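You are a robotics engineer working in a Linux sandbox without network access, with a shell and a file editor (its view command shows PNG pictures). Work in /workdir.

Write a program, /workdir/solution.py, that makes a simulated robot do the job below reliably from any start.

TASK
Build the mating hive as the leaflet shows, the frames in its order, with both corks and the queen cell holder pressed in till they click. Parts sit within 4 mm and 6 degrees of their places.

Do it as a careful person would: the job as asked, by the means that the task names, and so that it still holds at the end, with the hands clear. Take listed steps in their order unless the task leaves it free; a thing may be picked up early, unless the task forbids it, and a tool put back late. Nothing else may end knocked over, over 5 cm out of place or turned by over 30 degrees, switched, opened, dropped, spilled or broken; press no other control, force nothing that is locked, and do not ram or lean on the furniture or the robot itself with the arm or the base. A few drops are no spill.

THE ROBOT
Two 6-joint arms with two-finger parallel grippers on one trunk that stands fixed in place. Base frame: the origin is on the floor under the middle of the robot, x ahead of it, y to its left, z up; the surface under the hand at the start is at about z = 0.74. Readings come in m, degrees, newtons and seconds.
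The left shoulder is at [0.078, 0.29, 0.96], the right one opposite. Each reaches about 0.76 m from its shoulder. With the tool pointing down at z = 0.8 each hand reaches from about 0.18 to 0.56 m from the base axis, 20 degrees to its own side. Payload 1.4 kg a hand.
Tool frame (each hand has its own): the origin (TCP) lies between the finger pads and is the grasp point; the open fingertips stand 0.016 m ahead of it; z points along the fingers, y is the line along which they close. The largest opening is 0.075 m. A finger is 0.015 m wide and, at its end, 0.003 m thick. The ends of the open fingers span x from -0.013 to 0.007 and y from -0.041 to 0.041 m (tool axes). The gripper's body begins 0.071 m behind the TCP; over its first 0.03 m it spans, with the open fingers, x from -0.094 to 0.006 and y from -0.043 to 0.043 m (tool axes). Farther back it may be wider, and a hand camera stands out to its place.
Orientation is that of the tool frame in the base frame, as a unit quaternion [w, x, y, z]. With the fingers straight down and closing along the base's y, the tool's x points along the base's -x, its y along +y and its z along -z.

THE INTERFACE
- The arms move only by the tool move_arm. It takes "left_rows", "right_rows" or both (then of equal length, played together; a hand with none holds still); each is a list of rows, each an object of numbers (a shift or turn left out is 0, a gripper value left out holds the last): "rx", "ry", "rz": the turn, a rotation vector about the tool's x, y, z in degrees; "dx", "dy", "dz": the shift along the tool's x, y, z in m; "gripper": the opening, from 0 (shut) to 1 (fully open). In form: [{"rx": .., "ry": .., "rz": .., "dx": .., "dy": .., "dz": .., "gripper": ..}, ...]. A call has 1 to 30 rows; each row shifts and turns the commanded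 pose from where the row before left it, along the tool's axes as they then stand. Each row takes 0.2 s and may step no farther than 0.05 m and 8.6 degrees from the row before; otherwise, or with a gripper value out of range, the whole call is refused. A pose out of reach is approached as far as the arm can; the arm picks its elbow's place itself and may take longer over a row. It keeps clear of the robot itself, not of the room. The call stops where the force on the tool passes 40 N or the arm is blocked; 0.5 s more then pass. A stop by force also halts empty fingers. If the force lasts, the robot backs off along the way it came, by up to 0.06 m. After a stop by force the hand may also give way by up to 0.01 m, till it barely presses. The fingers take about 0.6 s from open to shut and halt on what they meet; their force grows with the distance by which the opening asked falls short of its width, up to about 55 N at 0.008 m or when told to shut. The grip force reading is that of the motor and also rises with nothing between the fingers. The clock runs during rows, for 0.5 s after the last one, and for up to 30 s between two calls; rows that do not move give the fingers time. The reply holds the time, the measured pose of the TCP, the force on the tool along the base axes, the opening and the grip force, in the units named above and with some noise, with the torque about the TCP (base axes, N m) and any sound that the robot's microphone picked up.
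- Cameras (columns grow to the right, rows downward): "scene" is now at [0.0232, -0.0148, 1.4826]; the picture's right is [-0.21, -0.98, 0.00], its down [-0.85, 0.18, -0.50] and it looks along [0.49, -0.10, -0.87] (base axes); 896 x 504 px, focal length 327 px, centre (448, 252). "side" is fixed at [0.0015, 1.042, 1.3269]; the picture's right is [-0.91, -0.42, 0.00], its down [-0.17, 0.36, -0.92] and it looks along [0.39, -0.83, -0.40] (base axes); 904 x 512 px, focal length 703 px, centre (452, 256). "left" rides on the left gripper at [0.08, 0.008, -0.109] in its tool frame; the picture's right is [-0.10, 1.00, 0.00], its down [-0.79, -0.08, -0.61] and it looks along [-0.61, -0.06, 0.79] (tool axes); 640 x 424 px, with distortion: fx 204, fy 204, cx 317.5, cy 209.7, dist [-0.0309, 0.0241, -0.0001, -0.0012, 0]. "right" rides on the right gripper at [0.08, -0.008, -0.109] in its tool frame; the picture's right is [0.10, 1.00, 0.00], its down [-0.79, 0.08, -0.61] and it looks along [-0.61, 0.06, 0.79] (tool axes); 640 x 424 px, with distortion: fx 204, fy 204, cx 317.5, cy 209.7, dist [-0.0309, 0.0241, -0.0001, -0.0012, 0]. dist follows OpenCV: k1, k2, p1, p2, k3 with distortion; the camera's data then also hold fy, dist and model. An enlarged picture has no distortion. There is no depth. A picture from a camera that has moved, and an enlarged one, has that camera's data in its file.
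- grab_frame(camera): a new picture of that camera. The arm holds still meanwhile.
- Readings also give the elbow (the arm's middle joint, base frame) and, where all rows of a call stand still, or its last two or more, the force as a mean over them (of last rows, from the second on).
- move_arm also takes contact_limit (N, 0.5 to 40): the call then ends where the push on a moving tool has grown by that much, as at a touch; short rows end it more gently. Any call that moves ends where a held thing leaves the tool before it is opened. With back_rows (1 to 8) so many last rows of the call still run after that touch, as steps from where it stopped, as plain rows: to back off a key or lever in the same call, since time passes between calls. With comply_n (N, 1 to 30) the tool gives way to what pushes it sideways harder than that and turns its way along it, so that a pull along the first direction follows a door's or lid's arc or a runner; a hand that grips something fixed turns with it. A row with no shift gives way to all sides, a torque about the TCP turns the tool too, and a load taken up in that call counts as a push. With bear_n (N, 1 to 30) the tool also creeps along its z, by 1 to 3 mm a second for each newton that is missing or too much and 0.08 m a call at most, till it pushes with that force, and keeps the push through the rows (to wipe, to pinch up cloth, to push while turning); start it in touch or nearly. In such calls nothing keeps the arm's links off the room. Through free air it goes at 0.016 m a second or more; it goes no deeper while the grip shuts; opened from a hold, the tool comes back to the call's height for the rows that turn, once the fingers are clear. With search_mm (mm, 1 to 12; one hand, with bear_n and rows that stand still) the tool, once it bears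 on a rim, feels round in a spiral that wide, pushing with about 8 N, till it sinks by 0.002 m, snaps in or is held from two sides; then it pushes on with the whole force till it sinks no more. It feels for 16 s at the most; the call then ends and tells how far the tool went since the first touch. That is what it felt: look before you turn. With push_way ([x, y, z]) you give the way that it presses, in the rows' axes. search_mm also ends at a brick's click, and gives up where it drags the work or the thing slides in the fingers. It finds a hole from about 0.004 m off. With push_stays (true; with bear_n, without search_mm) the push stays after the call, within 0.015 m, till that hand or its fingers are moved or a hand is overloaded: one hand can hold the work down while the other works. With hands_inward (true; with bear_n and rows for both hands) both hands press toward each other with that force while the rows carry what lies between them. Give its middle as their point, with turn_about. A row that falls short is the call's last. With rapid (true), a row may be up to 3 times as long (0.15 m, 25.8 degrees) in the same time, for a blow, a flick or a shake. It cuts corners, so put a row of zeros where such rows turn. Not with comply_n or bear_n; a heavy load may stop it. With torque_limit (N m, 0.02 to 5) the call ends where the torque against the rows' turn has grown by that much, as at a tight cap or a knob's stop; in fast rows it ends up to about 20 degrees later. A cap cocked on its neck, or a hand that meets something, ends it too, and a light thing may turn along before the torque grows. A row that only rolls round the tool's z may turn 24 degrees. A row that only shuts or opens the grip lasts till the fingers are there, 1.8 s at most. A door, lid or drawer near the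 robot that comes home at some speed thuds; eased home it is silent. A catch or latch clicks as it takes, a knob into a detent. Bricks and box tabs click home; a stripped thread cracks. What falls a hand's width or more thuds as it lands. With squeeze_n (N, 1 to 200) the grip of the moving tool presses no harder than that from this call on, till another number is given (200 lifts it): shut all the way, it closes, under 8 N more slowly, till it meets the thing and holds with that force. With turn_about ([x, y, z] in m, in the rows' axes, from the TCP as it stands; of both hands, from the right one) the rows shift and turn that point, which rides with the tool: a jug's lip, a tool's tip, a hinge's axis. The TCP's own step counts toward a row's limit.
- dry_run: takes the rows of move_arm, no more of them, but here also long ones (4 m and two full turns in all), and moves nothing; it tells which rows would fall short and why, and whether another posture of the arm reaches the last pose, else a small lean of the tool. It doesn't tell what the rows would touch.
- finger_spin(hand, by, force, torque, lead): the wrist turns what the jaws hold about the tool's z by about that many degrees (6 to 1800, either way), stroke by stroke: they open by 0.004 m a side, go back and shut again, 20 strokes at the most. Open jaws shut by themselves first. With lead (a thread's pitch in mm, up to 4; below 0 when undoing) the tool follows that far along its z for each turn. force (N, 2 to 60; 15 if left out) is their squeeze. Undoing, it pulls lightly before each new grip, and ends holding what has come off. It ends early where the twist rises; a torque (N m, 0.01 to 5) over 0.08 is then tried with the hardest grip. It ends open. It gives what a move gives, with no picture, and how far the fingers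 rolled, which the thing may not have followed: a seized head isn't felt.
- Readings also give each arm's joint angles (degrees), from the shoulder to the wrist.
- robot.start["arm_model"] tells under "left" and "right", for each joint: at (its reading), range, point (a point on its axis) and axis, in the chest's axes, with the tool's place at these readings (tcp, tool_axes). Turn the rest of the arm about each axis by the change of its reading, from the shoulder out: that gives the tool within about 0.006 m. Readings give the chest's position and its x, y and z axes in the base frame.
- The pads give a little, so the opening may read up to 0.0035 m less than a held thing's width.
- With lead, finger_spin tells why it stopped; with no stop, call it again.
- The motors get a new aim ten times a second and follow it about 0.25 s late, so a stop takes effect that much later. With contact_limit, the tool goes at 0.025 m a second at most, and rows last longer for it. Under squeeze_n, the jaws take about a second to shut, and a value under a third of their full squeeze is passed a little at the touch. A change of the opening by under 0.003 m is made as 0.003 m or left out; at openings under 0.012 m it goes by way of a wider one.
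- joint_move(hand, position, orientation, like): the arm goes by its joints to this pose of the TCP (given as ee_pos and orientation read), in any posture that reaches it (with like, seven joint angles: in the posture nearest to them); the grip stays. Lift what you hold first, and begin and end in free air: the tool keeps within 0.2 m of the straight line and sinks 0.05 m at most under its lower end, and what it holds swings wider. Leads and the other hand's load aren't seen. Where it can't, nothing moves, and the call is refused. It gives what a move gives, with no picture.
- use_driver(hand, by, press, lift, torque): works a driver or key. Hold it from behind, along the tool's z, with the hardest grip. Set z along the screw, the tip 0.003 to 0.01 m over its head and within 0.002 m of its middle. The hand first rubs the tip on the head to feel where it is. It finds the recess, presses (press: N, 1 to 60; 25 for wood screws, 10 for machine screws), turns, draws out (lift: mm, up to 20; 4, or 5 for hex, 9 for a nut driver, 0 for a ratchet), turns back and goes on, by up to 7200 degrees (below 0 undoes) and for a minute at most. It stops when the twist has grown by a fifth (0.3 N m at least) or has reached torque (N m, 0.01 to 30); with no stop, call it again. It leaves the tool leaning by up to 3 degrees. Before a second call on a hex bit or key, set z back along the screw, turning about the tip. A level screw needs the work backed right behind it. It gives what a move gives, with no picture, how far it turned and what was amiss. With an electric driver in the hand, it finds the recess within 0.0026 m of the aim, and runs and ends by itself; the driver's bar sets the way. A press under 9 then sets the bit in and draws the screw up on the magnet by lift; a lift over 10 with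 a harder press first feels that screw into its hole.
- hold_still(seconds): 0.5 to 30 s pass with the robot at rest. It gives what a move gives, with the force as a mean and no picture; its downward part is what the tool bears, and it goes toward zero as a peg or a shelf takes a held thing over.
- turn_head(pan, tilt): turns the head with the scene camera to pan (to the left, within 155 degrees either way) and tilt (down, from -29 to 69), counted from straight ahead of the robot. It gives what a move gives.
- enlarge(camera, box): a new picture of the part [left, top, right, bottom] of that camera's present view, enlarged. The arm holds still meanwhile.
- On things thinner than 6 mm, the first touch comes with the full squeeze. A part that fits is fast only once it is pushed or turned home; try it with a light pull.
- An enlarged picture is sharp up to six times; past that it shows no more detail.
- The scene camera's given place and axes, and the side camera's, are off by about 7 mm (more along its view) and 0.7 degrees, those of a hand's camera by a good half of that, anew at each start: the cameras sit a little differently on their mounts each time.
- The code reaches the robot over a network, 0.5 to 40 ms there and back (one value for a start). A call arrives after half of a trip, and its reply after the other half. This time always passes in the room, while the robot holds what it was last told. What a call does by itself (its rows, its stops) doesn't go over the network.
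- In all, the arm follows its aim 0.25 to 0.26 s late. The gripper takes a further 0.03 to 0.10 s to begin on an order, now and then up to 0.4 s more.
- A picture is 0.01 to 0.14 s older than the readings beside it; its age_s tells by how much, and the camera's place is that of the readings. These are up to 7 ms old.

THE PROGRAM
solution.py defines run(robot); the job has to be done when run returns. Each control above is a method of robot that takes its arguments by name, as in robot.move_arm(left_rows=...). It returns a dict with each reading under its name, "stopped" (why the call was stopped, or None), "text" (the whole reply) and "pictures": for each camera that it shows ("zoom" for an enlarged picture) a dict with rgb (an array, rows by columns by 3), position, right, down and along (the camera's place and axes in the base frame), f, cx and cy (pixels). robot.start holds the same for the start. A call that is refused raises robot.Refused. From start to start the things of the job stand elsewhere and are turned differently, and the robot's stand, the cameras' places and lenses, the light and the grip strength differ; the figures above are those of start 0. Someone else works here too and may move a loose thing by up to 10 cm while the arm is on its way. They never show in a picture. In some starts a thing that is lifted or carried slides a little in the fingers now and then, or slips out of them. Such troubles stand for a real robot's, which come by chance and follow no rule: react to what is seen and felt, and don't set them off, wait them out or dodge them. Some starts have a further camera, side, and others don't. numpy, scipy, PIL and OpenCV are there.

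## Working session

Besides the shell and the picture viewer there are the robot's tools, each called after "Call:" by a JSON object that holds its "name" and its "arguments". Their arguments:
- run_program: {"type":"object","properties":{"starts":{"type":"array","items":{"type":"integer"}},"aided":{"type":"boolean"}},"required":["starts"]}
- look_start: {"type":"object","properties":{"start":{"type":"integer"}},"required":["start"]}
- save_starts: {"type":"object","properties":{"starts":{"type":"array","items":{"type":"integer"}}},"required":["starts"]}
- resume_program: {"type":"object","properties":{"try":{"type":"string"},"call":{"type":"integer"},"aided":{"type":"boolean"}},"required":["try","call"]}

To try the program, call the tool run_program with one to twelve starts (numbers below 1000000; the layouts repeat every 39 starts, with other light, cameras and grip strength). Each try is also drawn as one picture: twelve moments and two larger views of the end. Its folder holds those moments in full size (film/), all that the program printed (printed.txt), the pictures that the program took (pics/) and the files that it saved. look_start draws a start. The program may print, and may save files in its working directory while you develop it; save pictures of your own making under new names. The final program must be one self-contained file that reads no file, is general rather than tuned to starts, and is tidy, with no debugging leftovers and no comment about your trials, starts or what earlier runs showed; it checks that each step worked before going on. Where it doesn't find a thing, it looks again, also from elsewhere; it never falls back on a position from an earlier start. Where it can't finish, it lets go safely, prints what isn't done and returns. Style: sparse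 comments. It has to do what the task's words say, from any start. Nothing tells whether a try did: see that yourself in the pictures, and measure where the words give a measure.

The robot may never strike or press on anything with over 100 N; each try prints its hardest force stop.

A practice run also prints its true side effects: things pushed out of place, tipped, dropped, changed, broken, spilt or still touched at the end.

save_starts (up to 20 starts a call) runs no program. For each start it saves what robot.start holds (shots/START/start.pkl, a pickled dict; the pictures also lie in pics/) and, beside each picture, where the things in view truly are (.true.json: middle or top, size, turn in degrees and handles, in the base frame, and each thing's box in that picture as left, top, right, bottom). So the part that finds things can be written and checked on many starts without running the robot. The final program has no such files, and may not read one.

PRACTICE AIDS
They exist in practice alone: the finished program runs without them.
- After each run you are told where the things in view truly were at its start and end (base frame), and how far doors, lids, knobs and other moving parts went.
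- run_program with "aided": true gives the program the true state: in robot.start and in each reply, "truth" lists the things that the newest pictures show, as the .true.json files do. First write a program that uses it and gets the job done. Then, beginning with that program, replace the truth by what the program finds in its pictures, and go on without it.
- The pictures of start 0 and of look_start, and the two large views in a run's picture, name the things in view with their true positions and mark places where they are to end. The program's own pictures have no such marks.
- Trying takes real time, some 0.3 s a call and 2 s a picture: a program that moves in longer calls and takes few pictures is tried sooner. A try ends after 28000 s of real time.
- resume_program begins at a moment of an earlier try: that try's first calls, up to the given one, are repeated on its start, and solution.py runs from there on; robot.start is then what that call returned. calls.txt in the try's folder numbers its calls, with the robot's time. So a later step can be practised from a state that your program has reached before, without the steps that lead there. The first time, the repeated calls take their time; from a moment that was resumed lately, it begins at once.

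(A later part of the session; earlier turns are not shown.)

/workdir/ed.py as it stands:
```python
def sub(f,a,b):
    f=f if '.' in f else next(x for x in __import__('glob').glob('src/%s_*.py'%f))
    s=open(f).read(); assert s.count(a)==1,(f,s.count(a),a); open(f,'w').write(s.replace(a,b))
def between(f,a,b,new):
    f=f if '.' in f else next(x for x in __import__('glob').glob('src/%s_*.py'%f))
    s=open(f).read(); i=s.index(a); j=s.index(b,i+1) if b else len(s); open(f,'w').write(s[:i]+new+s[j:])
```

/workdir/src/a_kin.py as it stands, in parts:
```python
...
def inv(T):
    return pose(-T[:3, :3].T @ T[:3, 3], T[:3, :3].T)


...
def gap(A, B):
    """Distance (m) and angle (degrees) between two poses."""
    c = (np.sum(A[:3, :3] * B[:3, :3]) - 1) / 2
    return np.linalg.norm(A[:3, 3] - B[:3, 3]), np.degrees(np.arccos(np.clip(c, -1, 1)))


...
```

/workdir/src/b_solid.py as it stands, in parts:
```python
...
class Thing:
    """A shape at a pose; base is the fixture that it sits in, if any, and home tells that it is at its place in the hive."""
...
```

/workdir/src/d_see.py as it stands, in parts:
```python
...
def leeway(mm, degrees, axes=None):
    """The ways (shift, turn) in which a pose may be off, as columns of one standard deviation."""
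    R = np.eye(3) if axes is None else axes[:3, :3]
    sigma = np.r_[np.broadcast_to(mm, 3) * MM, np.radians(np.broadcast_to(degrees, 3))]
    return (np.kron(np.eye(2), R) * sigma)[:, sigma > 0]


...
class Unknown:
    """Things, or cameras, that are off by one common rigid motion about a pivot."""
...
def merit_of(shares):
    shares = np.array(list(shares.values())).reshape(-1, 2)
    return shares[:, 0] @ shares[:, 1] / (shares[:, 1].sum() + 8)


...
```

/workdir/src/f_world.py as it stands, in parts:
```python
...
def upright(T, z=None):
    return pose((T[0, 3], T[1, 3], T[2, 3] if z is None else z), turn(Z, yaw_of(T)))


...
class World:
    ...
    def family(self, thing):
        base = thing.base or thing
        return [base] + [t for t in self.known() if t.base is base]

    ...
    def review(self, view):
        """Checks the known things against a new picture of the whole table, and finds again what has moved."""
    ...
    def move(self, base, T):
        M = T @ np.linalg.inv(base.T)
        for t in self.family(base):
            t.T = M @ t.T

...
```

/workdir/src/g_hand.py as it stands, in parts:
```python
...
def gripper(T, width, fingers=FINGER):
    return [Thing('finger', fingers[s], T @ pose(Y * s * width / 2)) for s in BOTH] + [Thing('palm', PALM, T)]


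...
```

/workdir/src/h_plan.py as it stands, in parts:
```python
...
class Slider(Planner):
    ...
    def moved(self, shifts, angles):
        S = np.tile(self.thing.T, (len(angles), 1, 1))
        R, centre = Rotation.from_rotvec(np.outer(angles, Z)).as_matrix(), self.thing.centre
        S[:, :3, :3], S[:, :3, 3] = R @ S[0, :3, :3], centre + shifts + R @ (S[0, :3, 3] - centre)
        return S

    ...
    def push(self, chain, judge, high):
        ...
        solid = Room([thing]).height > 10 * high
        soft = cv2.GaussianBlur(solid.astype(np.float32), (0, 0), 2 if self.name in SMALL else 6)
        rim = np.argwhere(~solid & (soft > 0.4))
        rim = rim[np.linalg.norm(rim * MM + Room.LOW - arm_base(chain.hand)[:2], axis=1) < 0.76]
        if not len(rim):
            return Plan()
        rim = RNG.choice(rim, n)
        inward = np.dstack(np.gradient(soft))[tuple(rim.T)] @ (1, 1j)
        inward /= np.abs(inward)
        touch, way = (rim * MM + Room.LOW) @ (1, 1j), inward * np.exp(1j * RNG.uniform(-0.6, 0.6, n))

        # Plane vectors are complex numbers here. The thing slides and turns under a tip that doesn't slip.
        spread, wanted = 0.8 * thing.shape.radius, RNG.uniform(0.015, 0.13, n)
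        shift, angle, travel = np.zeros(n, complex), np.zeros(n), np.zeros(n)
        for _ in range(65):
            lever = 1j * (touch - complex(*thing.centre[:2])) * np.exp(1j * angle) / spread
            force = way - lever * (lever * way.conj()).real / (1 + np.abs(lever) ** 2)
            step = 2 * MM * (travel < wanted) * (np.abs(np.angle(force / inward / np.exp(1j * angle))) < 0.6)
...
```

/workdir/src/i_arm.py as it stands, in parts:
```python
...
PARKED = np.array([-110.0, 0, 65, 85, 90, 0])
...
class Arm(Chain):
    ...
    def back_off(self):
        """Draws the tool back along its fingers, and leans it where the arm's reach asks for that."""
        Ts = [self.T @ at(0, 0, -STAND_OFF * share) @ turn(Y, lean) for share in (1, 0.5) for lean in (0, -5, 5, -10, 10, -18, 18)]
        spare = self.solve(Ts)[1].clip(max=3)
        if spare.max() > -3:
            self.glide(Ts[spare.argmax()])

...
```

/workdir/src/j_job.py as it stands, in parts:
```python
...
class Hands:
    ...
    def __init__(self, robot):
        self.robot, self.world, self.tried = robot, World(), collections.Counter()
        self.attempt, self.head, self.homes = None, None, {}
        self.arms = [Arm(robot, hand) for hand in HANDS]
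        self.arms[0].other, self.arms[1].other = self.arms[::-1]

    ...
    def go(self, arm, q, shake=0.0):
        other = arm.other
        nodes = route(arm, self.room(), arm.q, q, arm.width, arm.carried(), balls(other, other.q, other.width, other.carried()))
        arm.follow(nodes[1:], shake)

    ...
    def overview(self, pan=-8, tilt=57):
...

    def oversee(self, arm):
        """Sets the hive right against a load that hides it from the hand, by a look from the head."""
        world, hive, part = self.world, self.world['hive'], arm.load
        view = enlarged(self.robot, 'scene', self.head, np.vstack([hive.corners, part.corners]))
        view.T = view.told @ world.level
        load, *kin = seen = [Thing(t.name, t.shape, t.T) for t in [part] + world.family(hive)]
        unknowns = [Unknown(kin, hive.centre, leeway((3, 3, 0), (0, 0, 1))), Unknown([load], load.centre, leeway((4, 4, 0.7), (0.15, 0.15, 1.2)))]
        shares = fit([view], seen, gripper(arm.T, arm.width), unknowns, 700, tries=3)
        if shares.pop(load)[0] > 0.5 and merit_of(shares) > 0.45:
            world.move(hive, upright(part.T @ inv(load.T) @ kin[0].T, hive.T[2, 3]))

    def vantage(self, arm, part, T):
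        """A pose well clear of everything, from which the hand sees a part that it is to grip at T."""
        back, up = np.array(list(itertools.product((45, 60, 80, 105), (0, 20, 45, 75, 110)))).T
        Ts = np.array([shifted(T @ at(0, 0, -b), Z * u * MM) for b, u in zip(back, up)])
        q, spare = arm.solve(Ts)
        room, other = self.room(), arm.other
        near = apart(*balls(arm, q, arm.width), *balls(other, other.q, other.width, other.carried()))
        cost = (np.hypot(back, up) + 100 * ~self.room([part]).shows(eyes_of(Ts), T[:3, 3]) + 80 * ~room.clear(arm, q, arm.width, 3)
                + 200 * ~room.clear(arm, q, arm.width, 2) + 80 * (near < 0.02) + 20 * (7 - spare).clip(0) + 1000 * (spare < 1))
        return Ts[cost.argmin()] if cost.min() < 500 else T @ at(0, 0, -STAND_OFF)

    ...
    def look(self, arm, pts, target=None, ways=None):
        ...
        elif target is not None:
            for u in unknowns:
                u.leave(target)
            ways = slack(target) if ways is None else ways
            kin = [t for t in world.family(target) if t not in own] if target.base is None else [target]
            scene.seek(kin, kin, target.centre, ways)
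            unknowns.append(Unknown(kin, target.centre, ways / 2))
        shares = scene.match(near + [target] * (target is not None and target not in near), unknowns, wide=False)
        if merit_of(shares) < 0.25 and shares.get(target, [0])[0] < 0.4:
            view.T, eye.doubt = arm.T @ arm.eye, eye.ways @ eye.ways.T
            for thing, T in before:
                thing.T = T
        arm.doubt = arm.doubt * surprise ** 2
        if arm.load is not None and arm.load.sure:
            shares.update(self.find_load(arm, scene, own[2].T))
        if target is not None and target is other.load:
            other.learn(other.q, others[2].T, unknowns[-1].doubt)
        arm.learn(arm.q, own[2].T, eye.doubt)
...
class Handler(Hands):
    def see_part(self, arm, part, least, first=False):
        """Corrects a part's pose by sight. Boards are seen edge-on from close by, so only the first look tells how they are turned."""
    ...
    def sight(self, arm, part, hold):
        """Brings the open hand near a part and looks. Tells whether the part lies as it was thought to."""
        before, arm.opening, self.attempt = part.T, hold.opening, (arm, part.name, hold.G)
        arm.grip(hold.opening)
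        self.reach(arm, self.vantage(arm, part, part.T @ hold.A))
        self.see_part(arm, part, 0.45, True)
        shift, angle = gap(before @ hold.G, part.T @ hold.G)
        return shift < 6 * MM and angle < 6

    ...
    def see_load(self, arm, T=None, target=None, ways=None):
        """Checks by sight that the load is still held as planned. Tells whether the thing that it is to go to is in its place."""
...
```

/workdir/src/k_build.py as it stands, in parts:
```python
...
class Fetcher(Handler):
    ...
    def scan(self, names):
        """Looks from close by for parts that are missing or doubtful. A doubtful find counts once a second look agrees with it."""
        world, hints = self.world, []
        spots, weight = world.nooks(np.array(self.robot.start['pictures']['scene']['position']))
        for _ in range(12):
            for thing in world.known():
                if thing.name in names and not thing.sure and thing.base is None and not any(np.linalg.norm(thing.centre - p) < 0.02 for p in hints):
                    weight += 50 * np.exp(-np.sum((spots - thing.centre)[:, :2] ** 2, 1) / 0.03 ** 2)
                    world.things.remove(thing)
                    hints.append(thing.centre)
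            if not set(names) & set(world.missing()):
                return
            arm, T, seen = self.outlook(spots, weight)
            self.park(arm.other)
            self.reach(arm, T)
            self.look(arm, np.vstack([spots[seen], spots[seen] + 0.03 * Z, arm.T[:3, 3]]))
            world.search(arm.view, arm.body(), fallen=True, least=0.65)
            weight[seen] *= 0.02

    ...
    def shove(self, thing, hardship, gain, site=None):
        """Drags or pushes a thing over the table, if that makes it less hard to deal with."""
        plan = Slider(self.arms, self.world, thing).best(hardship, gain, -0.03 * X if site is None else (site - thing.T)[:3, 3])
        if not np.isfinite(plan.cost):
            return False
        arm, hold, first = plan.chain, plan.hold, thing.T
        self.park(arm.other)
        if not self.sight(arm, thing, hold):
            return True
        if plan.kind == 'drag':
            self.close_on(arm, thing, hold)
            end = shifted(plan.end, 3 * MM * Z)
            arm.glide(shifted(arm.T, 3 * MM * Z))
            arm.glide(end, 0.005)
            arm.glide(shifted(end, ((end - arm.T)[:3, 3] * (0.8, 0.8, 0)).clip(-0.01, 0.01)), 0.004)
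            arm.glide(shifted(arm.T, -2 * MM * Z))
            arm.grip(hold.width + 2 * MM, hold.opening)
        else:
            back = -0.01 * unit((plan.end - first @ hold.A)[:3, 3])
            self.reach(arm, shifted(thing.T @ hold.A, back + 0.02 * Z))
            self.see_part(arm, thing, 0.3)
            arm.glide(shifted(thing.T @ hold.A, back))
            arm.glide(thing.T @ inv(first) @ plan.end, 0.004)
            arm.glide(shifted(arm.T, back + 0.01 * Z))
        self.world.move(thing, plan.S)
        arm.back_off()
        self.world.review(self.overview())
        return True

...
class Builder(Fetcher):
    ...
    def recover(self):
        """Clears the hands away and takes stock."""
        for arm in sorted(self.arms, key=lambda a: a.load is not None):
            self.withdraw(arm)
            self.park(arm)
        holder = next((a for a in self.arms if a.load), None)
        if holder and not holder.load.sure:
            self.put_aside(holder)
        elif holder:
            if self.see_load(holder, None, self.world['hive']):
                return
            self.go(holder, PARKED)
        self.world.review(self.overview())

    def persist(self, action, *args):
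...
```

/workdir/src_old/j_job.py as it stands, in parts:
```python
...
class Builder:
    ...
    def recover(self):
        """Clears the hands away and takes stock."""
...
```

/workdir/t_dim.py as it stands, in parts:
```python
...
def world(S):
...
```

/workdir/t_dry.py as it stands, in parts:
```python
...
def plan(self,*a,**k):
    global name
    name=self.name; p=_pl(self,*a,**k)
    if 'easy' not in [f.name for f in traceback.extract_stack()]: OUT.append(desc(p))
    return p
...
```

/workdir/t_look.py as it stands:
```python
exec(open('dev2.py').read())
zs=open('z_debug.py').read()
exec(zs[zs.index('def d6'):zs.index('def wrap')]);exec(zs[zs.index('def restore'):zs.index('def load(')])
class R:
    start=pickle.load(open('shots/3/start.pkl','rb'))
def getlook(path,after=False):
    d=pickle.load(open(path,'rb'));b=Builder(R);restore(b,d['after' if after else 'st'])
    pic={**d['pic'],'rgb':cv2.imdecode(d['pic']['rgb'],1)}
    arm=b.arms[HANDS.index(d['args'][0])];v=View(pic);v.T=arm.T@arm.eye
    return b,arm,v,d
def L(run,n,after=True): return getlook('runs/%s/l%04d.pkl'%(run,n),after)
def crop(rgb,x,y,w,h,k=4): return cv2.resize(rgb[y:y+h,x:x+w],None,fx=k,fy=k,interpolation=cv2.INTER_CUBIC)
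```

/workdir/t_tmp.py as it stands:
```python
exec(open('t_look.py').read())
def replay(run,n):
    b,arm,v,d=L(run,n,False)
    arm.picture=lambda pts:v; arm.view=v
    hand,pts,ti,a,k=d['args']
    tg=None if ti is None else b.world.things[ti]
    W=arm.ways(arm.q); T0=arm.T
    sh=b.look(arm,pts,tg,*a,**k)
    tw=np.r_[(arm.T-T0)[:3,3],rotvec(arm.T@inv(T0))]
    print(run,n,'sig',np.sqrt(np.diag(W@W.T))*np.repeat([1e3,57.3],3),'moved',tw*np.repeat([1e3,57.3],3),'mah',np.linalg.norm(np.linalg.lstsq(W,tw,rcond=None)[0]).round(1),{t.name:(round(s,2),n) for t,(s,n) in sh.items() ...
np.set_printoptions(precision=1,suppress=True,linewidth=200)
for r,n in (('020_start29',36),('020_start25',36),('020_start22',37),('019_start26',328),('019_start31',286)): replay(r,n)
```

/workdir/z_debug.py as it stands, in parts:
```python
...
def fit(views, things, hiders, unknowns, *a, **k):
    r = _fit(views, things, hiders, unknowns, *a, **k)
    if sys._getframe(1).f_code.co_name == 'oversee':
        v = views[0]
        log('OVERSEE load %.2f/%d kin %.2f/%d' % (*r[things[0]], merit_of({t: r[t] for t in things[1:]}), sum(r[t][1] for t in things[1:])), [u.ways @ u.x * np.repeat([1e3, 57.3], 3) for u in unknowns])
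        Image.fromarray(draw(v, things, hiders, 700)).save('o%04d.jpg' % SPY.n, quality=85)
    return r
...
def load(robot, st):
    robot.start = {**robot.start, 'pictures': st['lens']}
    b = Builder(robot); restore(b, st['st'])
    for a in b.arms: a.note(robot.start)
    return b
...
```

```bash
cd /workdir; cp -r src src_old9; python3 - <<'E'
from ed import *
sub('h',"""        inward /= np.abs(inward)
""","""        inward = np.exp(1j * np.angle(inward))
""")
sub('j',"self.attempt, self.head, self.homes = None, None, {}","self.attempt, self.head, self.homes, self.stale = None, None, {}, False")
sub('j',"""    def oversee(self, arm):""","""    def review(self):
        self.world.review(self.overview())
        self.stale = False

    def oversee(self, arm):""")
between('j',"        load, *kin = seen = [","    def vantage","""        for k in (1, 3):
            load, *kin = seen = [Thing(t.name, t.shape, t.T) for t in [part] + world.family(hive)]
            unknowns = [Unknown(kin, hive.centre, leeway((3, 3, 0), (0, 0, 1))),
                        Unknown([load], load.centre, leeway((4 * k, 4 * k, 0.7), (0.15, 0.15, 1.2 * k)))]
            shares = fit([view], seen, gripper(arm.T, arm.width), unknowns, 700, tries=3)
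            if shares.pop(load)[0] > 0.55 and merit_of(shares) > 0.45:
                return world.move(hive, upright(part.T @ inv(load.T) @ kin[0].T, hive.T[2, 3]))

""")
sub('j',"""        if merit_of(shares) < 0.25 and shares.get(target, [0])[0] < 0.4:
""","""
        # A big correction that rests on one thing alone rather tells that this thing has been moved.
        support = [sum(share * n for t, (share, n) in shares.items() if (t.base or t) is base) for base in near]
        if surprise ** 2 * eye.x @ eye.x > 30 and max(support) > 0.8 * sum(support):
            shares, surprise, self.stale = {t: (0, n) for t, (_, n) in shares.items()}, 1.4, True
        if merit_of(shares) < 0.25 and shares.get(target, [0])[0] < 0.4:
""")
sub('j',"""        self.see_part(arm, part, 0.45, True)
""","""        plain = part.name in ('roof', 'crown board') and len(arm.mishaps[part.name]) < 2
        self.see_part(arm, part, 0.65 if plain else 0.45, True)
""")
sub('k',"""        self.world.move(thing, plan.S)
        arm.back_off()
        self.world.review(self.overview())
""","""        self.world.move(thing, plan.S)
        arm.back_off()
        self.review()
""")
sub('k',"""            if self.see_load(holder, None, self.world['hive']):
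                return
            self.go(holder, PARKED)
        self.world.review(self.overview())
""","""            if self.see_load(holder, None, self.world['hive']) and not self.stale:
                return
            self.go(holder, PARKED)
        self.review()
""")
sub('k',"""        for _ in range(12):
            if not any(a.load for a in self.arms) and not any(t.name == name""","""        for _ in range(12):
            if self.stale:
                self.recover()
            if not any(a.load for a in self.arms) and not any(t.name == name""")
E
grep -n "review" src/*.py; sed -n '/def look/,/return shares/p' src/j_job.py
```

```text
src/f_world.py:178:    def review(self, view):
src/j_job.py:41:    def review(self):
src/j_job.py:42:        self.world.review(self.overview())
src/k_build.py:93:        self.review()
src/k_build.py:307:        self.review()
    def look(self, arm, pts, target=None, ways=None):
        """Looks at some points and corrects the arms, the load and the things. Returns how well each thing fits."""
        view, world, other = arm.picture(pts), self.world, arm.other
        own, others = arm.body(), other.body()
        fixed = [t for t in world.known([arm.load, other.load]) if t.name != 'leaflet']
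        near = [t for t in fixed if np.linalg.norm(t.centre - pts.mean(0)) < t.shape.radius + 0.5 * np.linalg.norm(np.ptp(pts, axis=0)) + 0.2]
        scene = Scene(view, near + own + others + [world['leaflet'], world.platform])
        before = [(t, t.T) for t in fixed + own + others]
        eye, surprise = scene.seek(near, [view] + own, arm.T[:3, 3], arm.ways(arm.q), 200)
        unknowns = [eye] + [Unknown(world.family(b), b.centre, slack(b) / 2) for b in near if b.base is None and b is not target]
        if target is not None and target is other.load:
            unknowns.append(scene.seek([target], others, other.T[:3, 3], np.hstack([other.ways(other.q), leeway(3, 1)]))[0])
        elif target is not None:
            for u in unknowns:
                u.leave(target)
            ways = slack(target) if ways is None else ways
            kin = [t for t in world.family(target) if t not in own] if target.base is None else [target]
            scene.seek(kin, kin, target.centre, ways)
            unknowns.append(Unknown(kin, target.centre, ways / 2))
        shares = scene.match(near + [target] * (target is not None and target not in near), unknowns, wide=False)

        # A big correction that rests on one thing alone rather tells that this thing has been moved.
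        support = [sum(share * n for t, (share, n) in shares.items() if (t.base or t) is base) for base in near]
        if surprise ** 2 * eye.x @ eye.x > 30 and max(support) > 0.8 * sum(support):
            shares, surprise, self.stale = {t: (0, n) for t, (_, n) in shares.items()}, 1.4, True
        if merit_of(shares) < 0.25 and shares.get(target, [0])[0] < 0.4:
            view.T, eye.doubt = arm.T @ arm.eye, eye.ways @ eye.ways.T
            for thing, T in before:
                thing.T = T
        arm.doubt = arm.doubt * surprise ** 2
        if arm.load is not None and arm.load.sure:
            shares.update(self.find_load(arm, scene, own[2].T))
        if target is not None and target is other.load:
            other.learn(other.q, others[2].T, unknowns[-1].doubt)
        arm.learn(arm.q, own[2].T, eye.doubt)
        arm.update()
        other.update()
        return shares
```

```bash
cd /workdir; python3 - <<'E'
from ed import *
sub('j',"if surprise ** 2 * eye.x @ eye.x > 30 and max(support)","if gap(arm.T, own[2].T)[0] > 0.013 and surprise ** 2 * eye.x @ eye.x > 25 and max(support)")
E
python3 t_tmp.py; cat build.py; python3 build.py cap=5000
```

```text
020_start29 36 sig [4.4 5.7 5.9 0.5 0.7 0.6] moved [0. 0. 0. 0. 0. 0.] mah 0.0 {'roof': (0, 322)}
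020_start25 36 sig [6.8 5.1 6.1 0.5 0.9 0.6] moved [-1.6  1.5 -6.3  1.   0.1  0.2] mah 2.1 {'roof': (np.float64(0.46), 320), 'crown board': (np.float64(0.83), 323)}
020_start22 37 sig [6.7 5.3 6.5 0.6 0.8 0.6] moved [ 7.1  7.4  1.9  0.6 -0.2  0.4] mah 1.9 {'roof': (np.float64(0.98), 315), 'crown board': (np.float64(0.88), 342)}
019_start26 328 sig [4.2 3.6 4.9 0.7 0.4 0.6] moved [ 3.   2.8 -8.9  1.   0.1 -0.3] mah 2.8 {'roof': (np.float64(0.64), 1), 'crown board': (np.float64(0.91), 87), 'hive': (np.float64(0.63), 102), 'side wall': (np.float64(0.9), 245), 'entrance wall': (np.float64(1.0), 21), 'tray': (np.float64(0.88), 340), 'cork': (np.float64(0.61), 57), 'entrance slide': (np.float64(0.62), 291), 'holder': (np.float64(1.0), 13)}
019_start31 286 sig [3.1 4.  3.9 0.6 0.6 0.6] moved [ 0.4  9.6 -1.1  0.7 -0.2  0.5] mah 3.0 {'hive': (np.float64(0.27), 250), 'side wall': (np.float64(0.81), 45), 'vent wall': (np.float64(0.2), 104), 'rack': (np.float64(0.8), 214), 'dark frame': (np.float64(0.9), 293), 'honey frame': (np.float64(0.97), 229), 'feeder': (np.float64(0.77), 66), 'tray': (np.float64(0.91), 304), 'vent slide': (np.float64(0.88), 158), 'entrance wall': (np.float64(0.81), 244)}
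"""build.py [final] | [last=N] [skip=a,b] [ck=path] [extra=file]"""
import sys,glob,zlib,base64
a=dict(x.split('=') if '=' in x else (x,1) for x in sys.argv[1:])
s=''.join(open(f).read() for f in sorted(glob.glob('src/[a-x]_*.py')))
if 'final' not in a:
    s+=open('z_debug.py').read()
    s+='\nLAST=%s\nSKIP=[%s]\n'%(a.get('last',99),a.get('skip',''))
    s+='CAP=%s\n'%a.get('cap',5400)
    import pickle
    s+='PER=%r\n'%{tuple(pickle.load(open('shots/%s/start.pkl'%k,'rb'))['left_ee_pos']):v for k,v in eval(a.get('per','{}')).items()}
    if 'ck' in a:
        import pickle
        st=pickle.load(open(a['ck'],'rb'))
        for h in st['lens']: st['lens'][h]['rgb']=st['lens'][h]['rgb']*0
        print('resume at call',st['n'])
        s+='import zlib,base64\nCKPT=zlib.decompress(base64.b85decode(%r))\n'%base64.b85encode(zlib.compress(pickle.dumps(st)))
    else: s+='CKPT=None\n'
    if 'extra' in a: s+=open(a['extra']).read()
compile(s,'solution.py','exec')
open('solution.py','w').write(s)
```

Call:
{"name": "run_program", "arguments": {"starts": [32,33,34,35,36,37,38,59,63,64,69,70]}}

```text
start 32: the program ran to its end; ended at 762 s after 299 calls; force stops 0; side effects: none; picture: runs/021_start32/film.png
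truly, at the start (base frame, m): side wall middle [0.485, 0.003, 0.794], turned -96.0 degrees; side wall middle [0.532, -0.002, 0.794], turned -96.0 degrees; entrance wall middle [0.425, -0.053, 0.794], turned -96.0 degrees; entrance slide middle [0.572, -0.244, 0.744], turned -39.0 degrees; vent wall middle [0.438, 0.07, 0.794], turned -96.0 degrees; vent slide middle [0.203, -0.179, 0.744], turned 22.0 degrees; frame feeder middle [0.286, 0.005, 0.792], turned -81.0 degrees; honey frame middle [0.27, 0.112, 0.792], turned -81.0 degrees; dark comb frame middle [0.297, -0.066, 0.792], turned -81.0 degrees; dark comb frame middle [0.259, 0.183, 0.792], turned -81.0 degrees; dark comb frame middle [0.281, 0.041, 0.792], turned -81.0 degrees; honey frame middle [0.292, -0.03, 0.792], turned -81.0 degrees; wax sheet frame middle [0.264, 0.148, 0.792], turned -81.0 degrees; dummy board middle [0.275, 0.076, 0.792], turned -81.0 degrees; crown board middle [0.302, -0.631, 0.753], turned -94.0 degrees; hive roof middle [0.619, -0.655, 0.776], turned 16.0 degrees
truly, at the end (base frame, m): side wall middle [0.383, -0.29, 0.81], turned -90.0 degrees; side wall middle [0.496, -0.29, 0.81], turned -90.0 degrees; entrance wall middle [0.439, -0.419, 0.81], turned 0.0 degrees; entrance slide middle [0.572, -0.244, 0.744], turned -39.0 degrees; vent wall middle [0.44, -0.162, 0.81], turned 180.0 degrees; vent slide middle [0.413, 0.175, 0.744], turned 105.0 degrees; frame feeder middle [0.286, 0.005, 0.792], turned -81.0 degrees; honey frame middle [0.27, 0.112, 0.792], turned -81.0 degrees; dark comb frame middle [0.297, -0.066, 0.792], turned -81.0 degrees; dark comb frame middle [0.259, 0.183, 0.792], turned -81.0 degrees; dark comb frame middle [0.281, 0.041, 0.792], turned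 -81.0 degrees; honey frame middle [0.292, -0.03, 0.792], turned -81.0 degrees; wax sheet frame middle [0.264, 0.148, 0.792], turned -81.0 degrees; dummy board middle [0.275, 0.076, 0.792], turned -81.0 degrees; crown board middle [0.302, -0.631, 0.753], turned -94.0 degrees; hive roof middle [0.619, -0.655, 0.776], turned 16.0 degrees
FAILED Snag(Snag('the vent slide is not where it was'))

start 33: the program ran to its end; ended at 1908 s after 821 calls; force stops 0; side effects: none; picture: runs/021_start33/film.png
truly, at the start (base frame, m): side wall middle [0.621, 0.111, 0.794], turned -106.0 degrees; side wall middle [0.667, 0.098, 0.794], turned -106.0 degrees; entrance wall middle [0.553, 0.066, 0.794], turned -106.0 degrees; entrance slide middle [0.411, -0.203, 0.76], turned 99.0 degrees; vent wall middle [0.587, 0.186, 0.794], turned -106.0 degrees; vent slide middle [0.321, -0.19, 0.744], turned -150.0 degrees; frame feeder middle [0.376, -0.021, 0.792], turned -89.0 degrees; honey frame middle [0.374, 0.087, 0.792], turned -89.0 degrees; dark comb frame middle [0.378, -0.093, 0.792], turned -89.0 degrees; dark comb frame middle [0.372, 0.159, 0.792], turned -89.0 degrees; dark comb frame middle [0.375, 0.015, 0.792], turned -89.0 degrees; honey frame middle [0.377, -0.057, 0.792], turned -89.0 degrees; wax sheet frame middle [0.373, 0.123, 0.792], turned -89.0 degrees; dummy board middle [0.375, 0.051, 0.792], turned -89.0 degrees; crown board middle [0.39, -0.593, 0.753], turned 84.0 degrees; hive roof middle [0.67, -0.652, 0.776], turned 5.0 degrees
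truly, at the end (base frame, m): side wall middle [0.485, -0.239, 0.81], turned -90.0 degrees; side wall middle [0.599, -0.24, 0.81], turned 90.0 degrees; entrance wall middle [0.541, -0.369, 0.81], turned 0.0 degrees; entrance slide middle [0.541, -0.382, 0.794], turned 0.0 degrees; vent wall middle [0.541, -0.112, 0.81], turned 180.0 degrees; vent slide middle [0.541, -0.099, 0.794], turned 180.0 degrees; frame feeder middle [0.543, -0.142, 0.816], turned -90.0 degrees; honey frame middle [0.543, -0.282, 0.816], turned -90.0 degrees; dark comb frame middle [0.543, -0.198, 0.816], turned -90.0 degrees; dark comb frame middle [0.543, -0.254, 0.816], turned -90.0 degrees; dark comb frame middle [0.543, -0.226, 0.816], turned -90.0 degrees; honey frame middle [0.543, -0.17, 0.816], turned -90.0 degrees; wax sheet frame middle [0.543, -0.309, 0.816], turned -91.0 degrees; dummy board middle [0.543, -0.338, 0.816], turned -90.0 degrees; crown board middle [0.543, -0.241, 0.869], turned 90.0 degrees; hive roof middle [0.54, -0.24, 0.894], turned 90.0 degrees

start 34: the program ran to its end; ended at 1413 s after 585 calls; force stops 0; side effects: none; picture: runs/021_start34/film.png
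truly, at the start (base frame, m): side wall middle [0.652, 0.048, 0.794], turned -84.0 degrees; side wall middle [0.7, 0.053, 0.794], turned -84.0 degrees; entrance wall middle [0.605, -0.02, 0.794], turned -84.0 degrees; entrance slide middle [0.345, -0.235, 0.744], turned 167.0 degrees; vent wall middle [0.592, 0.104, 0.794], turned -84.0 degrees; vent slide middle [0.699, -0.374, 0.744], turned 104.0 degrees; frame feeder middle [0.425, -0.007, 0.792], turned -98.0 degrees; honey frame middle [0.44, 0.1, 0.792], turned -98.0 degrees; dark comb frame middle [0.415, -0.078, 0.792], turned -98.0 degrees; dark comb frame middle [0.45, 0.172, 0.792], turned -98.0 degrees; dark comb frame middle [0.43, 0.029, 0.792], turned -98.0 degrees; honey frame middle [0.42, -0.042, 0.792], turned -98.0 degrees; wax sheet frame middle [0.445, 0.136, 0.792], turned -98.0 degrees; dummy board middle [0.435, 0.065, 0.792], turned -98.0 degrees; crown board middle [0.411, -0.612, 0.753], turned 80.0 degrees; hive roof middle [0.637, -0.632, 0.776], turned -86.0 degrees
truly, at the end (base frame, m): side wall middle [0.61, -0.256, 0.81], turned -94.0 degrees; side wall middle [0.496, -0.249, 0.81], turned -94.0 degrees; entrance wall middle [0.544, -0.38, 0.81], turned -4.0 degrees; entrance slide middle [0.372, 0.25, 0.751], turned 137.0 degrees; vent wall middle [0.561, -0.124, 0.81], turned 176.0 degrees; vent slide middle [0.562, -0.111, 0.794], turned 176.0 degrees; frame feeder middle [0.425, -0.007, 0.792], turned -98.0 degrees; honey frame middle [0.44, 0.1, 0.792], turned -98.0 degrees; dark comb frame middle [0.415, -0.078, 0.792], turned -98.0 degrees; dark comb frame middle [0.45, 0.172, 0.792], turned -98.0 degrees; dark comb frame middle [0.43, 0.029, 0.792], turned -98.0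 degrees; honey frame middle [0.42, -0.042, 0.792], turned -98.0 degrees; wax sheet frame middle [0.445, 0.136, 0.792], turned -98.0 degrees; dummy board middle [0.435, 0.065, 0.792], turned -98.0 degrees; crown board middle [0.411, -0.612, 0.753], turned 80.0 degrees; hive roof middle [0.617, -0.705, 0.776], turned -84.0 degrees
FAILED Snag(Refused('row 1 steps farther than a row can; nothing moved'))

start 35: the program ran to its end; ended at 2270 s after 968 calls; force stops 1, the hardest at 44 N; side effects: none; picture: runs/021_start35/film.png
truly, at the start (base frame, m): side wall middle [0.603, 0.132, 0.794], turned -80.0 degrees; side wall middle [0.651, 0.14, 0.794], turned -80.0 degrees; entrance wall middle [0.561, 0.062, 0.794], turned -80.0 degrees; entrance slide middle [0.444, -0.255, 0.744], turned -12.0 degrees; vent wall middle [0.54, 0.184, 0.794], turned -80.0 degrees; vent slide middle [0.424, -0.107, 0.744], turned -164.0 degrees; frame feeder middle [0.402, 0.075, 0.792], turned -89.0 degrees; honey frame middle [0.4, 0.183, 0.792], turned -89.0 degrees; dark comb frame middle [0.403, 0.003, 0.792], turned -89.0 degrees; dark comb frame middle [0.399, 0.255, 0.792], turned -89.0 degrees; dark comb frame middle [0.401, 0.111, 0.792], turned -89.0 degrees; honey frame middle [0.403, 0.039, 0.792], turned -89.0 degrees; wax sheet frame middle [0.399, 0.219, 0.792], turned -89.0 degrees; dummy board middle [0.401, 0.147, 0.792], turned -89.0 degrees; crown board middle [0.384, -0.584, 0.753], turned 90.0 degrees; hive roof middle [0.726, -0.569, 0.776], turned 177.0 degrees
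truly, at the end (base frame, m): side wall middle [0.609, -0.098, 0.81], turned -89.0 degrees; side wall middle [0.495, -0.098, 0.81], turned -89.0 degrees; entrance wall middle [0.553, -0.227, 0.81], turned 1.0 degrees; entrance slide middle [0.553, -0.24, 0.794], turned 1.0 degrees; vent wall middle [0.55, 0.031, 0.81], turned -179.0 degrees; vent slide middle [0.549, 0.044, 0.794], turned -179.0 degrees; frame feeder middle [0.552, 0.0, 0.816], turned -90.0 degrees; honey frame middle [0.554, -0.14, 0.816], turned 90.0 degrees; dark comb frame middle [0.551, -0.056, 0.816], turned -90.0 degrees; dark comb frame middle [0.553, -0.111, 0.816], turned 90.0 degrees; dark comb frame middle [0.553, -0.083, 0.816], turned -90.0 degrees; honey frame middle [0.552, -0.028, 0.816], turned -90.0 degrees; wax sheet frame middle [0.553, -0.168, 0.816], turned -90.0 degrees; dummy board middle [0.554, -0.196, 0.816], turned -90.0 degrees; crown board middle [0.553, -0.098, 0.869], turned 91.0 degrees; hive roof middle [0.55, -0.097, 0.894], turned -90.0 degrees

start 36: the program ran to its end; ended at 2005 s after 851 calls; force stops 0; side effects: none; picture: runs/021_start36/film.png
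truly, at the start (base frame, m): side wall middle [0.559, 0.155, 0.794], turned -90.0 degrees; side wall middle [0.607, 0.155, 0.794], turned -90.0 degrees; entrance wall middle [0.504, 0.094, 0.794], turned -90.0 degrees; entrance slide middle [0.31, -0.012, 0.744], turned 97.0 degrees; vent wall middle [0.505, 0.218, 0.794], turned -90.0 degrees; vent slide middle [0.273, -0.126, 0.744], turned -28.0 degrees; frame feeder middle [0.384, 0.362, 0.78], turned 94.0 degrees; honey frame middle [0.324, 0.241, 0.792], turned -81.0 degrees; dark comb frame middle [0.35, 0.063, 0.792], turned -81.0 degrees; dark comb frame middle [0.313, 0.312, 0.792], turned -81.0 degrees; dark comb frame middle [0.334, 0.17, 0.792], turned -81.0 degrees; honey frame middle [0.345, 0.098, 0.792], turned -81.0 degrees; wax sheet frame middle [0.318, 0.276, 0.792], turned -81.0 degrees; dummy board middle [0.329, 0.205, 0.792], turned -81.0 degrees; crown board middle [0.318, -0.606, 0.753], turned -95.0 degrees; hive roof middle [0.564, -0.586, 0.776], turned 124.0 degrees
truly, at the end (base frame, m): side wall middle [0.549, -0.14, 0.81], turned -90.0 degrees; side wall middle [0.434, -0.141, 0.81], turned -90.0 degrees; entrance wall middle [0.492, -0.269, 0.81], turned 0.0 degrees; entrance slide middle [0.493, -0.282, 0.795], turned 0.0 degrees; vent wall middle [0.491, -0.011, 0.81], turned -180.0 degrees; vent slide middle [0.491, 0.002, 0.794], turned -180.0 degrees; frame feeder middle [0.492, -0.042, 0.816], turned 90.0 degrees; honey frame middle [0.491, -0.183, 0.816], turned 90.0 degrees; dark comb frame middle [0.491, -0.098, 0.816], turned -90.0 degrees; dark comb frame middle [0.491, -0.154, 0.816], turned 90.0 degrees; dark comb frame middle [0.493, -0.126, 0.816], turned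 -90.0 degrees; honey frame middle [0.491, -0.071, 0.816], turned -90.0 degrees; wax sheet frame middle [0.492, -0.211, 0.816], turned 90.0 degrees; dummy board middle [0.493, -0.238, 0.816], turned -90.0 degrees; crown board middle [0.491, -0.139, 0.869], turned -90.0 degrees; hive roof middle [0.49, -0.138, 0.894], turned -90.0 degrees

start 37: the program ran to its end; ended at 2346 s after 1012 calls; force stops 0; side effects: none; picture: runs/021_start37/film.png
truly, at the start (base frame, m): side wall middle [0.613, 0.154, 0.794], turned -90.0 degrees; side wall middle [0.661, 0.154, 0.794], turned -90.0 degrees; entrance wall middle [0.559, 0.092, 0.794], turned -90.0 degrees; entrance slide middle [0.282, -0.413, 0.733], turned -86.0 degrees; vent wall middle [0.56, 0.216, 0.794], turned -90.0 degrees; vent slide middle [0.42, -0.233, 0.749], turned -69.0 degrees; frame feeder middle [0.354, 0.331, 0.78], turned -95.0 degrees; honey frame middle [0.389, 0.185, 0.792], turned -100.0 degrees; dark comb frame middle [0.359, 0.008, 0.792], turned -100.0 degrees; dark comb frame middle [0.401, 0.256, 0.792], turned -100.0 degrees; dark comb frame middle [0.377, 0.114, 0.792], turned -100.0 degrees; honey frame middle [0.365, 0.043, 0.792], turned -100.0 degrees; wax sheet frame middle [0.395, 0.221, 0.792], turned -100.0 degrees; dummy board middle [0.383, 0.15, 0.792], turned -100.0 degrees; crown board middle [0.385, -0.515, 0.753], turned -90.0 degrees; hive roof middle [0.645, -0.552, 0.776], turned -176.0 degrees
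truly, at the end (base frame, m): side wall middle [0.562, -0.189, 0.81], turned 89.0 degrees; side wall middle [0.448, -0.188, 0.81], turned -91.0 degrees; entrance wall middle [0.504, -0.318, 0.81], turned -1.0 degrees; entrance slide middle [0.282, -0.413, 0.733], turned -86.0 degrees; vent wall middle [0.506, -0.06, 0.81], turned 179.0 degrees; vent slide middle [0.505, -0.047, 0.794], turned 179.0 degrees; frame feeder middle [0.506, -0.091, 0.816], turned -90.0 degrees; honey frame middle [0.505, -0.23, 0.816], turned -91.0 degrees; dark comb frame middle [0.504, -0.147, 0.816], turned -90.0 degrees; dark comb frame middle [0.504, -0.203, 0.816], turned 89.0 degrees; dark comb frame middle [0.505, -0.175, 0.816], turned -91.0 degrees; honey frame middle [0.505, -0.119, 0.816], turned -91.0 degrees; wax sheet frame middle [0.504, -0.259, 0.816], turned 89.0 degrees; dummy board middle [0.505, -0.286, 0.816], turned -91.0 degrees; crown board middle [0.506, -0.188, 0.869], turned -91.0 degrees; hive roof middle [0.505, -0.188, 0.894], turned -90.0 degrees
SKIPPED entrance slide

start 38: the program ran to its end; ended at 3625 s after 983 calls; force stops 0; side effects: hive entrance slide on the floor; picture: runs/021_start38/film.png
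truly, at the start (base frame, m): side wall middle [0.479, 0.125, 0.794], turned -94.0 degrees; side wall middle [0.527, 0.121, 0.794], turned -94.0 degrees; entrance wall middle [0.421, 0.067, 0.794], turned -94.0 degrees; entrance slide middle [0.2, -0.193, 0.744], turned 21.0 degrees; vent wall middle [0.429, 0.19, 0.794], turned -94.0 degrees; vent slide middle [0.327, -0.324, 0.744], turned -30.0 degrees; frame feeder middle [0.261, 0.343, 0.78], turned -155.0 degrees; honey frame middle [0.288, 0.173, 0.792], turned -88.0 degrees; dark comb frame middle [0.295, -0.007, 0.792], turned -88.0 degrees; dark comb frame middle [0.285, 0.245, 0.792], turned -88.0 degrees; dark comb frame middle [0.291, 0.101, 0.792], turned -88.0 degrees; honey frame middle [0.293, 0.029, 0.792], turned -88.0 degrees; wax sheet frame middle [0.287, 0.209, 0.792], turned -88.0 degrees; dummy board middle [0.289, 0.137, 0.792], turned -88.0 degrees; crown board middle [0.288, -0.524, 0.753], turned -86.0 degrees; hive roof middle [0.473, -0.582, 0.776], turned -93.0 degrees
truly, at the end (base frame, m): side wall middle [0.383, -0.191, 0.81], turned -90.0 degrees; side wall middle [0.497, -0.191, 0.81], turned -90.0 degrees; entrance wall middle [0.439, -0.318, 0.81], turned 0.0 degrees; entrance slide middle [0.173, -0.26, 0.01], turned 1.0 degrees; vent wall middle [0.44, -0.062, 0.81], turned 180.0 degrees; vent slide middle [0.441, -0.049, 0.794], turned 180.0 degrees; frame feeder middle [0.441, -0.093, 0.816], turned -90.0 degrees; honey frame middle [0.288, 0.173, 0.792], turned -88.0 degrees; dark comb frame middle [0.44, -0.149, 0.816], turned -90.0 degrees; dark comb frame middle [0.285, 0.245, 0.792], turned -88.0 degrees; dark comb frame middle [0.44, -0.177, 0.816], turned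 -90.0 degrees; honey frame middle [0.44, -0.121, 0.816], turned -90.0 degrees; wax sheet frame middle [0.287, 0.209, 0.792], turned -88.0 degrees; dummy board middle [0.289, 0.137, 0.792], turned -88.0 degrees; crown board middle [0.288, -0.524, 0.753], turned -86.0 degrees; hive roof middle [0.473, -0.582, 0.776], turned -93.0 degrees
SKIPPED entrance slide
FAILED TimeoutError()

start 59: the program ran to its end; ended at 1741 s after 751 calls; force stops 0; side effects: none; picture: runs/021_start59/film.png
truly, at the start (base frame, m): side wall middle [0.52, 0.115, 0.794], turned -83.0 degrees; side wall middle [0.568, 0.122, 0.794], turned -83.0 degrees; entrance wall middle [0.475, 0.047, 0.794], turned -83.0 degrees; entrance slide middle [0.269, -0.368, 0.744], turned -5.0 degrees; vent wall middle [0.459, 0.17, 0.794], turned -83.0 degrees; vent slide middle [0.359, -0.369, 0.744], turned -65.0 degrees; frame feeder middle [0.314, 0.067, 0.792], turned -94.0 degrees; honey frame middle [0.321, 0.174, 0.792], turned -94.0 degrees; dark comb frame middle [0.309, -0.005, 0.792], turned -94.0 degrees; dark comb frame middle [0.325, 0.246, 0.792], turned -94.0 degrees; dark comb frame middle [0.316, 0.102, 0.792], turned -94.0 degrees; honey frame middle [0.311, 0.031, 0.792], turned -94.0 degrees; wax sheet frame middle [0.323, 0.21, 0.792], turned -94.0 degrees; dummy board middle [0.318, 0.138, 0.792], turned -94.0 degrees; crown board middle [0.324, -0.592, 0.753], turned -97.0 degrees; hive roof middle [0.63, -0.588, 0.776], turned 176.0 degrees
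truly, at the end (base frame, m): side wall middle [0.549, -0.191, 0.81], turned -90.0 degrees; side wall middle [0.434, -0.19, 0.81], turned -90.0 degrees; entrance wall middle [0.491, -0.319, 0.81], turned 0.0 degrees; entrance slide middle [0.491, -0.332, 0.794], turned 0.0 degrees; vent wall middle [0.491, -0.062, 0.81], turned 180.0 degrees; vent slide middle [0.491, -0.049, 0.794], turned 180.0 degrees; frame feeder middle [0.493, -0.092, 0.816], turned -90.0 degrees; honey frame middle [0.493, -0.232, 0.816], turned -90.0 degrees; dark comb frame middle [0.492, -0.148, 0.816], turned -90.0 degrees; dark comb frame middle [0.491, -0.205, 0.816], turned 90.0 degrees; dark comb frame middle [0.49, -0.177, 0.816], turned -90.0 degrees; honey frame middle [0.491, -0.12, 0.816], turned -90.0 degrees; wax sheet frame middle [0.492, -0.26, 0.816], turned -90.0 degrees; dummy board middle [0.493, -0.289, 0.816], turned -90.0 degrees; crown board middle [0.492, -0.19, 0.869], turned -90.0 degrees; hive roof middle [0.492, -0.188, 0.894], turned -90.0 degrees

start 63: the program ran to its end; ended at 1978 s after 843 calls; force stops 0; side effects: none; picture: runs/021_start63/film.png
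truly, at the start (base frame, m): side wall middle [0.501, 0.112, 0.794], turned -83.0 degrees; side wall middle [0.549, 0.118, 0.794], turned -83.0 degrees; entrance wall middle [0.456, 0.044, 0.794], turned -83.0 degrees; entrance slide middle [0.593, -0.301, 0.744], turned -27.0 degrees; vent wall middle [0.441, 0.167, 0.794], turned -83.0 degrees; vent slide middle [0.321, -0.379, 0.744], turned 42.0 degrees; frame feeder middle [0.313, 0.306, 0.78], turned 95.0 degrees; honey frame middle [0.258, 0.171, 0.792], turned -85.0 degrees; dark comb frame middle [0.272, -0.008, 0.792], turned -85.0 degrees; dark comb frame middle [0.252, 0.243, 0.792], turned -85.0 degrees; dark comb frame middle [0.264, 0.099, 0.792], turned -85.0 degrees; honey frame middle [0.269, 0.028, 0.792], turned -85.0 degrees; wax sheet frame middle [0.255, 0.207, 0.792], turned -85.0 degrees; dummy board middle [0.261, 0.135, 0.792], turned -85.0 degrees; crown board middle [0.275, -0.602, 0.753], turned 81.0 degrees; hive roof middle [0.55, -0.542, 0.776], turned -173.0 degrees
truly, at the end (base frame, m): side wall middle [0.503, -0.188, 0.81], turned -90.0 degrees; side wall middle [0.389, -0.187, 0.81], turned -90.0 degrees; entrance wall middle [0.445, -0.317, 0.81], turned 0.0 degrees; entrance slide middle [0.444, -0.33, 0.795], turned 0.0 degrees; vent wall middle [0.446, -0.061, 0.81], turned 180.0 degrees; vent slide middle [0.445, -0.048, 0.794], turned 180.0 degrees; frame feeder middle [0.447, -0.09, 0.816], turned 90.0 degrees; honey frame middle [0.447, -0.229, 0.816], turned -91.0 degrees; dark comb frame middle [0.447, -0.145, 0.816], turned -90.0 degrees; dark comb frame middle [0.447, -0.201, 0.816], turned -90.0 degrees; dark comb frame middle [0.447, -0.173, 0.816],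 turned -90.0 degrees; honey frame middle [0.447, -0.117, 0.816], turned -90.0 degrees; wax sheet frame middle [0.446, -0.258, 0.816], turned 90.0 degrees; dummy board middle [0.446, -0.286, 0.816], turned -91.0 degrees; crown board middle [0.447, -0.188, 0.869], turned 90.0 degrees; hive roof middle [0.447, -0.187, 0.894], turned -90.0 degrees

start 64: the program ran to its end; ended at 1746 s after 776 calls; force stops 0; side effects: none; picture: runs/021_start64/film.png
truly, at the start (base frame, m): side wall middle [0.56, 0.095, 0.794], turned -95.0 degrees; side wall middle [0.608, 0.091, 0.794], turned -95.0 degrees; entrance wall middle [0.501, 0.039, 0.794], turned -95.0 degrees; entrance slide middle [0.326, -0.274, 0.747], turned 108.0 degrees; vent wall middle [0.513, 0.162, 0.794], turned -95.0 degrees; vent slide middle [0.368, -0.374, 0.744], turned 10.0 degrees; frame feeder middle [0.317, 0.058, 0.792], turned -96.0 degrees; honey frame middle [0.329, 0.166, 0.792], turned -96.0 degrees; dark comb frame middle [0.31, -0.013, 0.792], turned -96.0 degrees; dark comb frame middle [0.336, 0.237, 0.792], turned -96.0 degrees; dark comb frame middle [0.321, 0.094, 0.792], turned -96.0 degrees; honey frame middle [0.314, 0.022, 0.792], turned -96.0 degrees; wax sheet frame middle [0.333, 0.201, 0.792], turned -96.0 degrees; dummy board middle [0.325, 0.13, 0.792], turned -96.0 degrees; crown board middle [0.337, -0.6, 0.753], turned -90.0 degrees; hive roof middle [0.5, -0.661, 0.776], turned -91.0 degrees
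truly, at the end (base frame, m): side wall middle [0.547, -0.24, 0.81], turned -90.0 degrees; side wall middle [0.433, -0.24, 0.81], turned -90.0 degrees; entrance wall middle [0.489, -0.369, 0.81], turned 0.0 degrees; entrance slide middle [0.489, -0.382, 0.795], turned 0.0 degrees; vent wall middle [0.489, -0.112, 0.81], turned 180.0 degrees; vent slide middle [0.489, -0.099, 0.794], turned 180.0 degrees; frame feeder middle [0.491, -0.142, 0.816], turned -90.0 degrees; honey frame middle [0.491, -0.283, 0.816], turned -90.0 degrees; dark comb frame middle [0.489, -0.198, 0.816], turned -90.0 degrees; dark comb frame middle [0.489, -0.255, 0.816], turned 90.0 degrees; dark comb frame middle [0.491, -0.226, 0.816], turned -90.0 degrees; honey frame middle [0.49, -0.17, 0.816], turned -90.0 degrees; wax sheet frame middle [0.49, -0.311, 0.816], turned -90.0 degrees; dummy board middle [0.49, -0.339, 0.816], turned -90.0 degrees; crown board middle [0.491, -0.241, 0.869], turned -90.0 degrees; hive roof middle [0.486, -0.24, 0.899], turned 89.0 degrees

start 69: the program ran to its end; ended at 2629 s after 1042 calls; force stops 0; side effects: none; picture: runs/021_start69/film.png
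truly, at the start (base frame, m): side wall middle [0.586, 0.108, 0.794], turned -80.0 degrees; side wall middle [0.634, 0.116, 0.794], turned -80.0 degrees; entrance wall middle [0.544, 0.038, 0.794], turned -80.0 degrees; entrance slide middle [0.333, -0.325, 0.747], turned -72.0 degrees; vent wall middle [0.523, 0.16, 0.794], turned -80.0 degrees; vent slide middle [0.416, -0.161, 0.748], turned 38.0 degrees; frame feeder middle [0.309, -0.18, 0.78], turned -167.0 degrees; honey frame middle [0.385, 0.215, 0.792], turned -95.0 degrees; dark comb frame middle [0.371, 0.036, 0.792], turned -95.0 degrees; dark comb frame middle [0.391, 0.287, 0.792], turned -95.0 degrees; dark comb frame middle [0.379, 0.143, 0.792], turned -95.0 degrees; honey frame middle [0.374, 0.072, 0.792], turned -95.0 degrees; wax sheet frame middle [0.388, 0.251, 0.792], turned -95.0 degrees; dummy board middle [0.382, 0.179, 0.792], turned -95.0 degrees; crown board middle [0.388, -0.52, 0.753], turned -98.0 degrees; hive roof middle [0.592, -0.564, 0.776], turned -96.0 degrees
truly, at the end (base frame, m): side wall middle [0.599, -0.191, 0.81], turned -90.0 degrees; side wall middle [0.485, -0.19, 0.81], turned -90.0 degrees; entrance wall middle [0.541, -0.319, 0.81], turned 0.0 degrees; entrance slide middle [0.541, -0.332, 0.795], turned 0.0 degrees; vent wall middle [0.542, -0.062, 0.81], turned 180.0 degrees; vent slide middle [0.542, -0.049, 0.795], turned 180.0 degrees; frame feeder middle [0.544, -0.092, 0.816], turned 90.0 degrees; honey frame middle [0.543, -0.232, 0.816], turned 90.0 degrees; dark comb frame middle [0.543, -0.204, 0.816], turned -90.0 degrees; dark comb frame middle [0.542, -0.176, 0.816], turned 90.0 degrees; dark comb frame middle [0.544, -0.149, 0.816],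 turned -90.0 degrees; honey frame middle [0.542, -0.121, 0.816], turned -90.0 degrees; wax sheet frame middle [0.543, -0.261, 0.816], turned 90.0 degrees; dummy board middle [0.543, -0.288, 0.816], turned 89.0 degrees; crown board middle [0.543, -0.19, 0.869], turned -90.0 degrees; hive roof middle [0.54, -0.191, 0.894], turned 90.0 degrees

start 70: the program ran to its end; ended at 2171 s after 937 calls; force stops 2, the hardest at 40 N; side effects: none; picture: runs/021_start70/film.png
truly, at the start (base frame, m): side wall middle [0.644, 0.235, 0.794], turned -85.0 degrees; side wall middle [0.692, 0.239, 0.794], turned -85.0 degrees; entrance wall middle [0.595, 0.169, 0.794], turned -85.0 degrees; entrance slide middle [0.421, -0.261, 0.744], turned -90.0 degrees; vent wall middle [0.585, 0.293, 0.794], turned -85.0 degrees; vent slide middle [0.46, -0.05, 0.751], turned 140.0 degrees; frame feeder middle [0.423, 0.216, 0.792], turned -99.0 degrees; honey frame middle [0.44, 0.323, 0.792], turned -99.0 degrees; dark comb frame middle [0.412, 0.145, 0.792], turned -99.0 degrees; dark comb frame middle [0.451, 0.394, 0.792], turned -99.0 degrees; dark comb frame middle [0.429, 0.252, 0.792], turned -99.0 degrees; honey frame middle [0.418, 0.18, 0.792], turned -99.0 degrees; wax sheet frame middle [0.446, 0.358, 0.792], turned -99.0 degrees; dummy board middle [0.434, 0.287, 0.792], turned -99.0 degrees; crown board middle [0.475, -0.442, 0.753], turned -93.0 degrees; hive roof middle [0.673, -0.511, 0.776], turned -91.0 degrees
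truly, at the end (base frame, m): side wall middle [0.605, -0.088, 0.81], turned 91.0 degrees; side wall middle [0.491, -0.089, 0.81], turned -89.0 degrees; entrance wall middle [0.551, -0.218, 0.81], turned 1.0 degrees; entrance slide middle [0.551, -0.231, 0.794], turned 1.0 degrees; vent wall middle [0.546, 0.038, 0.81], turned -179.0 degrees; vent slide middle [0.545, 0.052, 0.794], turned -179.0 degrees; frame feeder middle [0.548, 0.01, 0.816], turned -89.0 degrees; honey frame middle [0.55, -0.13, 0.816], turned -89.0 degrees; dark comb frame middle [0.548, -0.046, 0.816], turned -89.0 degrees; dark comb frame middle [0.548, -0.102, 0.816], turned 91.0 degrees; dark comb frame middle [0.549, -0.074, 0.816], turned -89.0 degrees; honey frame middle [0.548, -0.019, 0.816], turned -89.0 degrees; wax sheet frame middle [0.55, -0.158, 0.816], turned -89.0 degrees; dummy board middle [0.549, -0.186, 0.816], turned -89.0 degrees; crown board middle [0.549, -0.089, 0.869], turned -89.0 degrees; hive roof middle [0.548, -0.09, 0.894], turned 91.0 degrees
```

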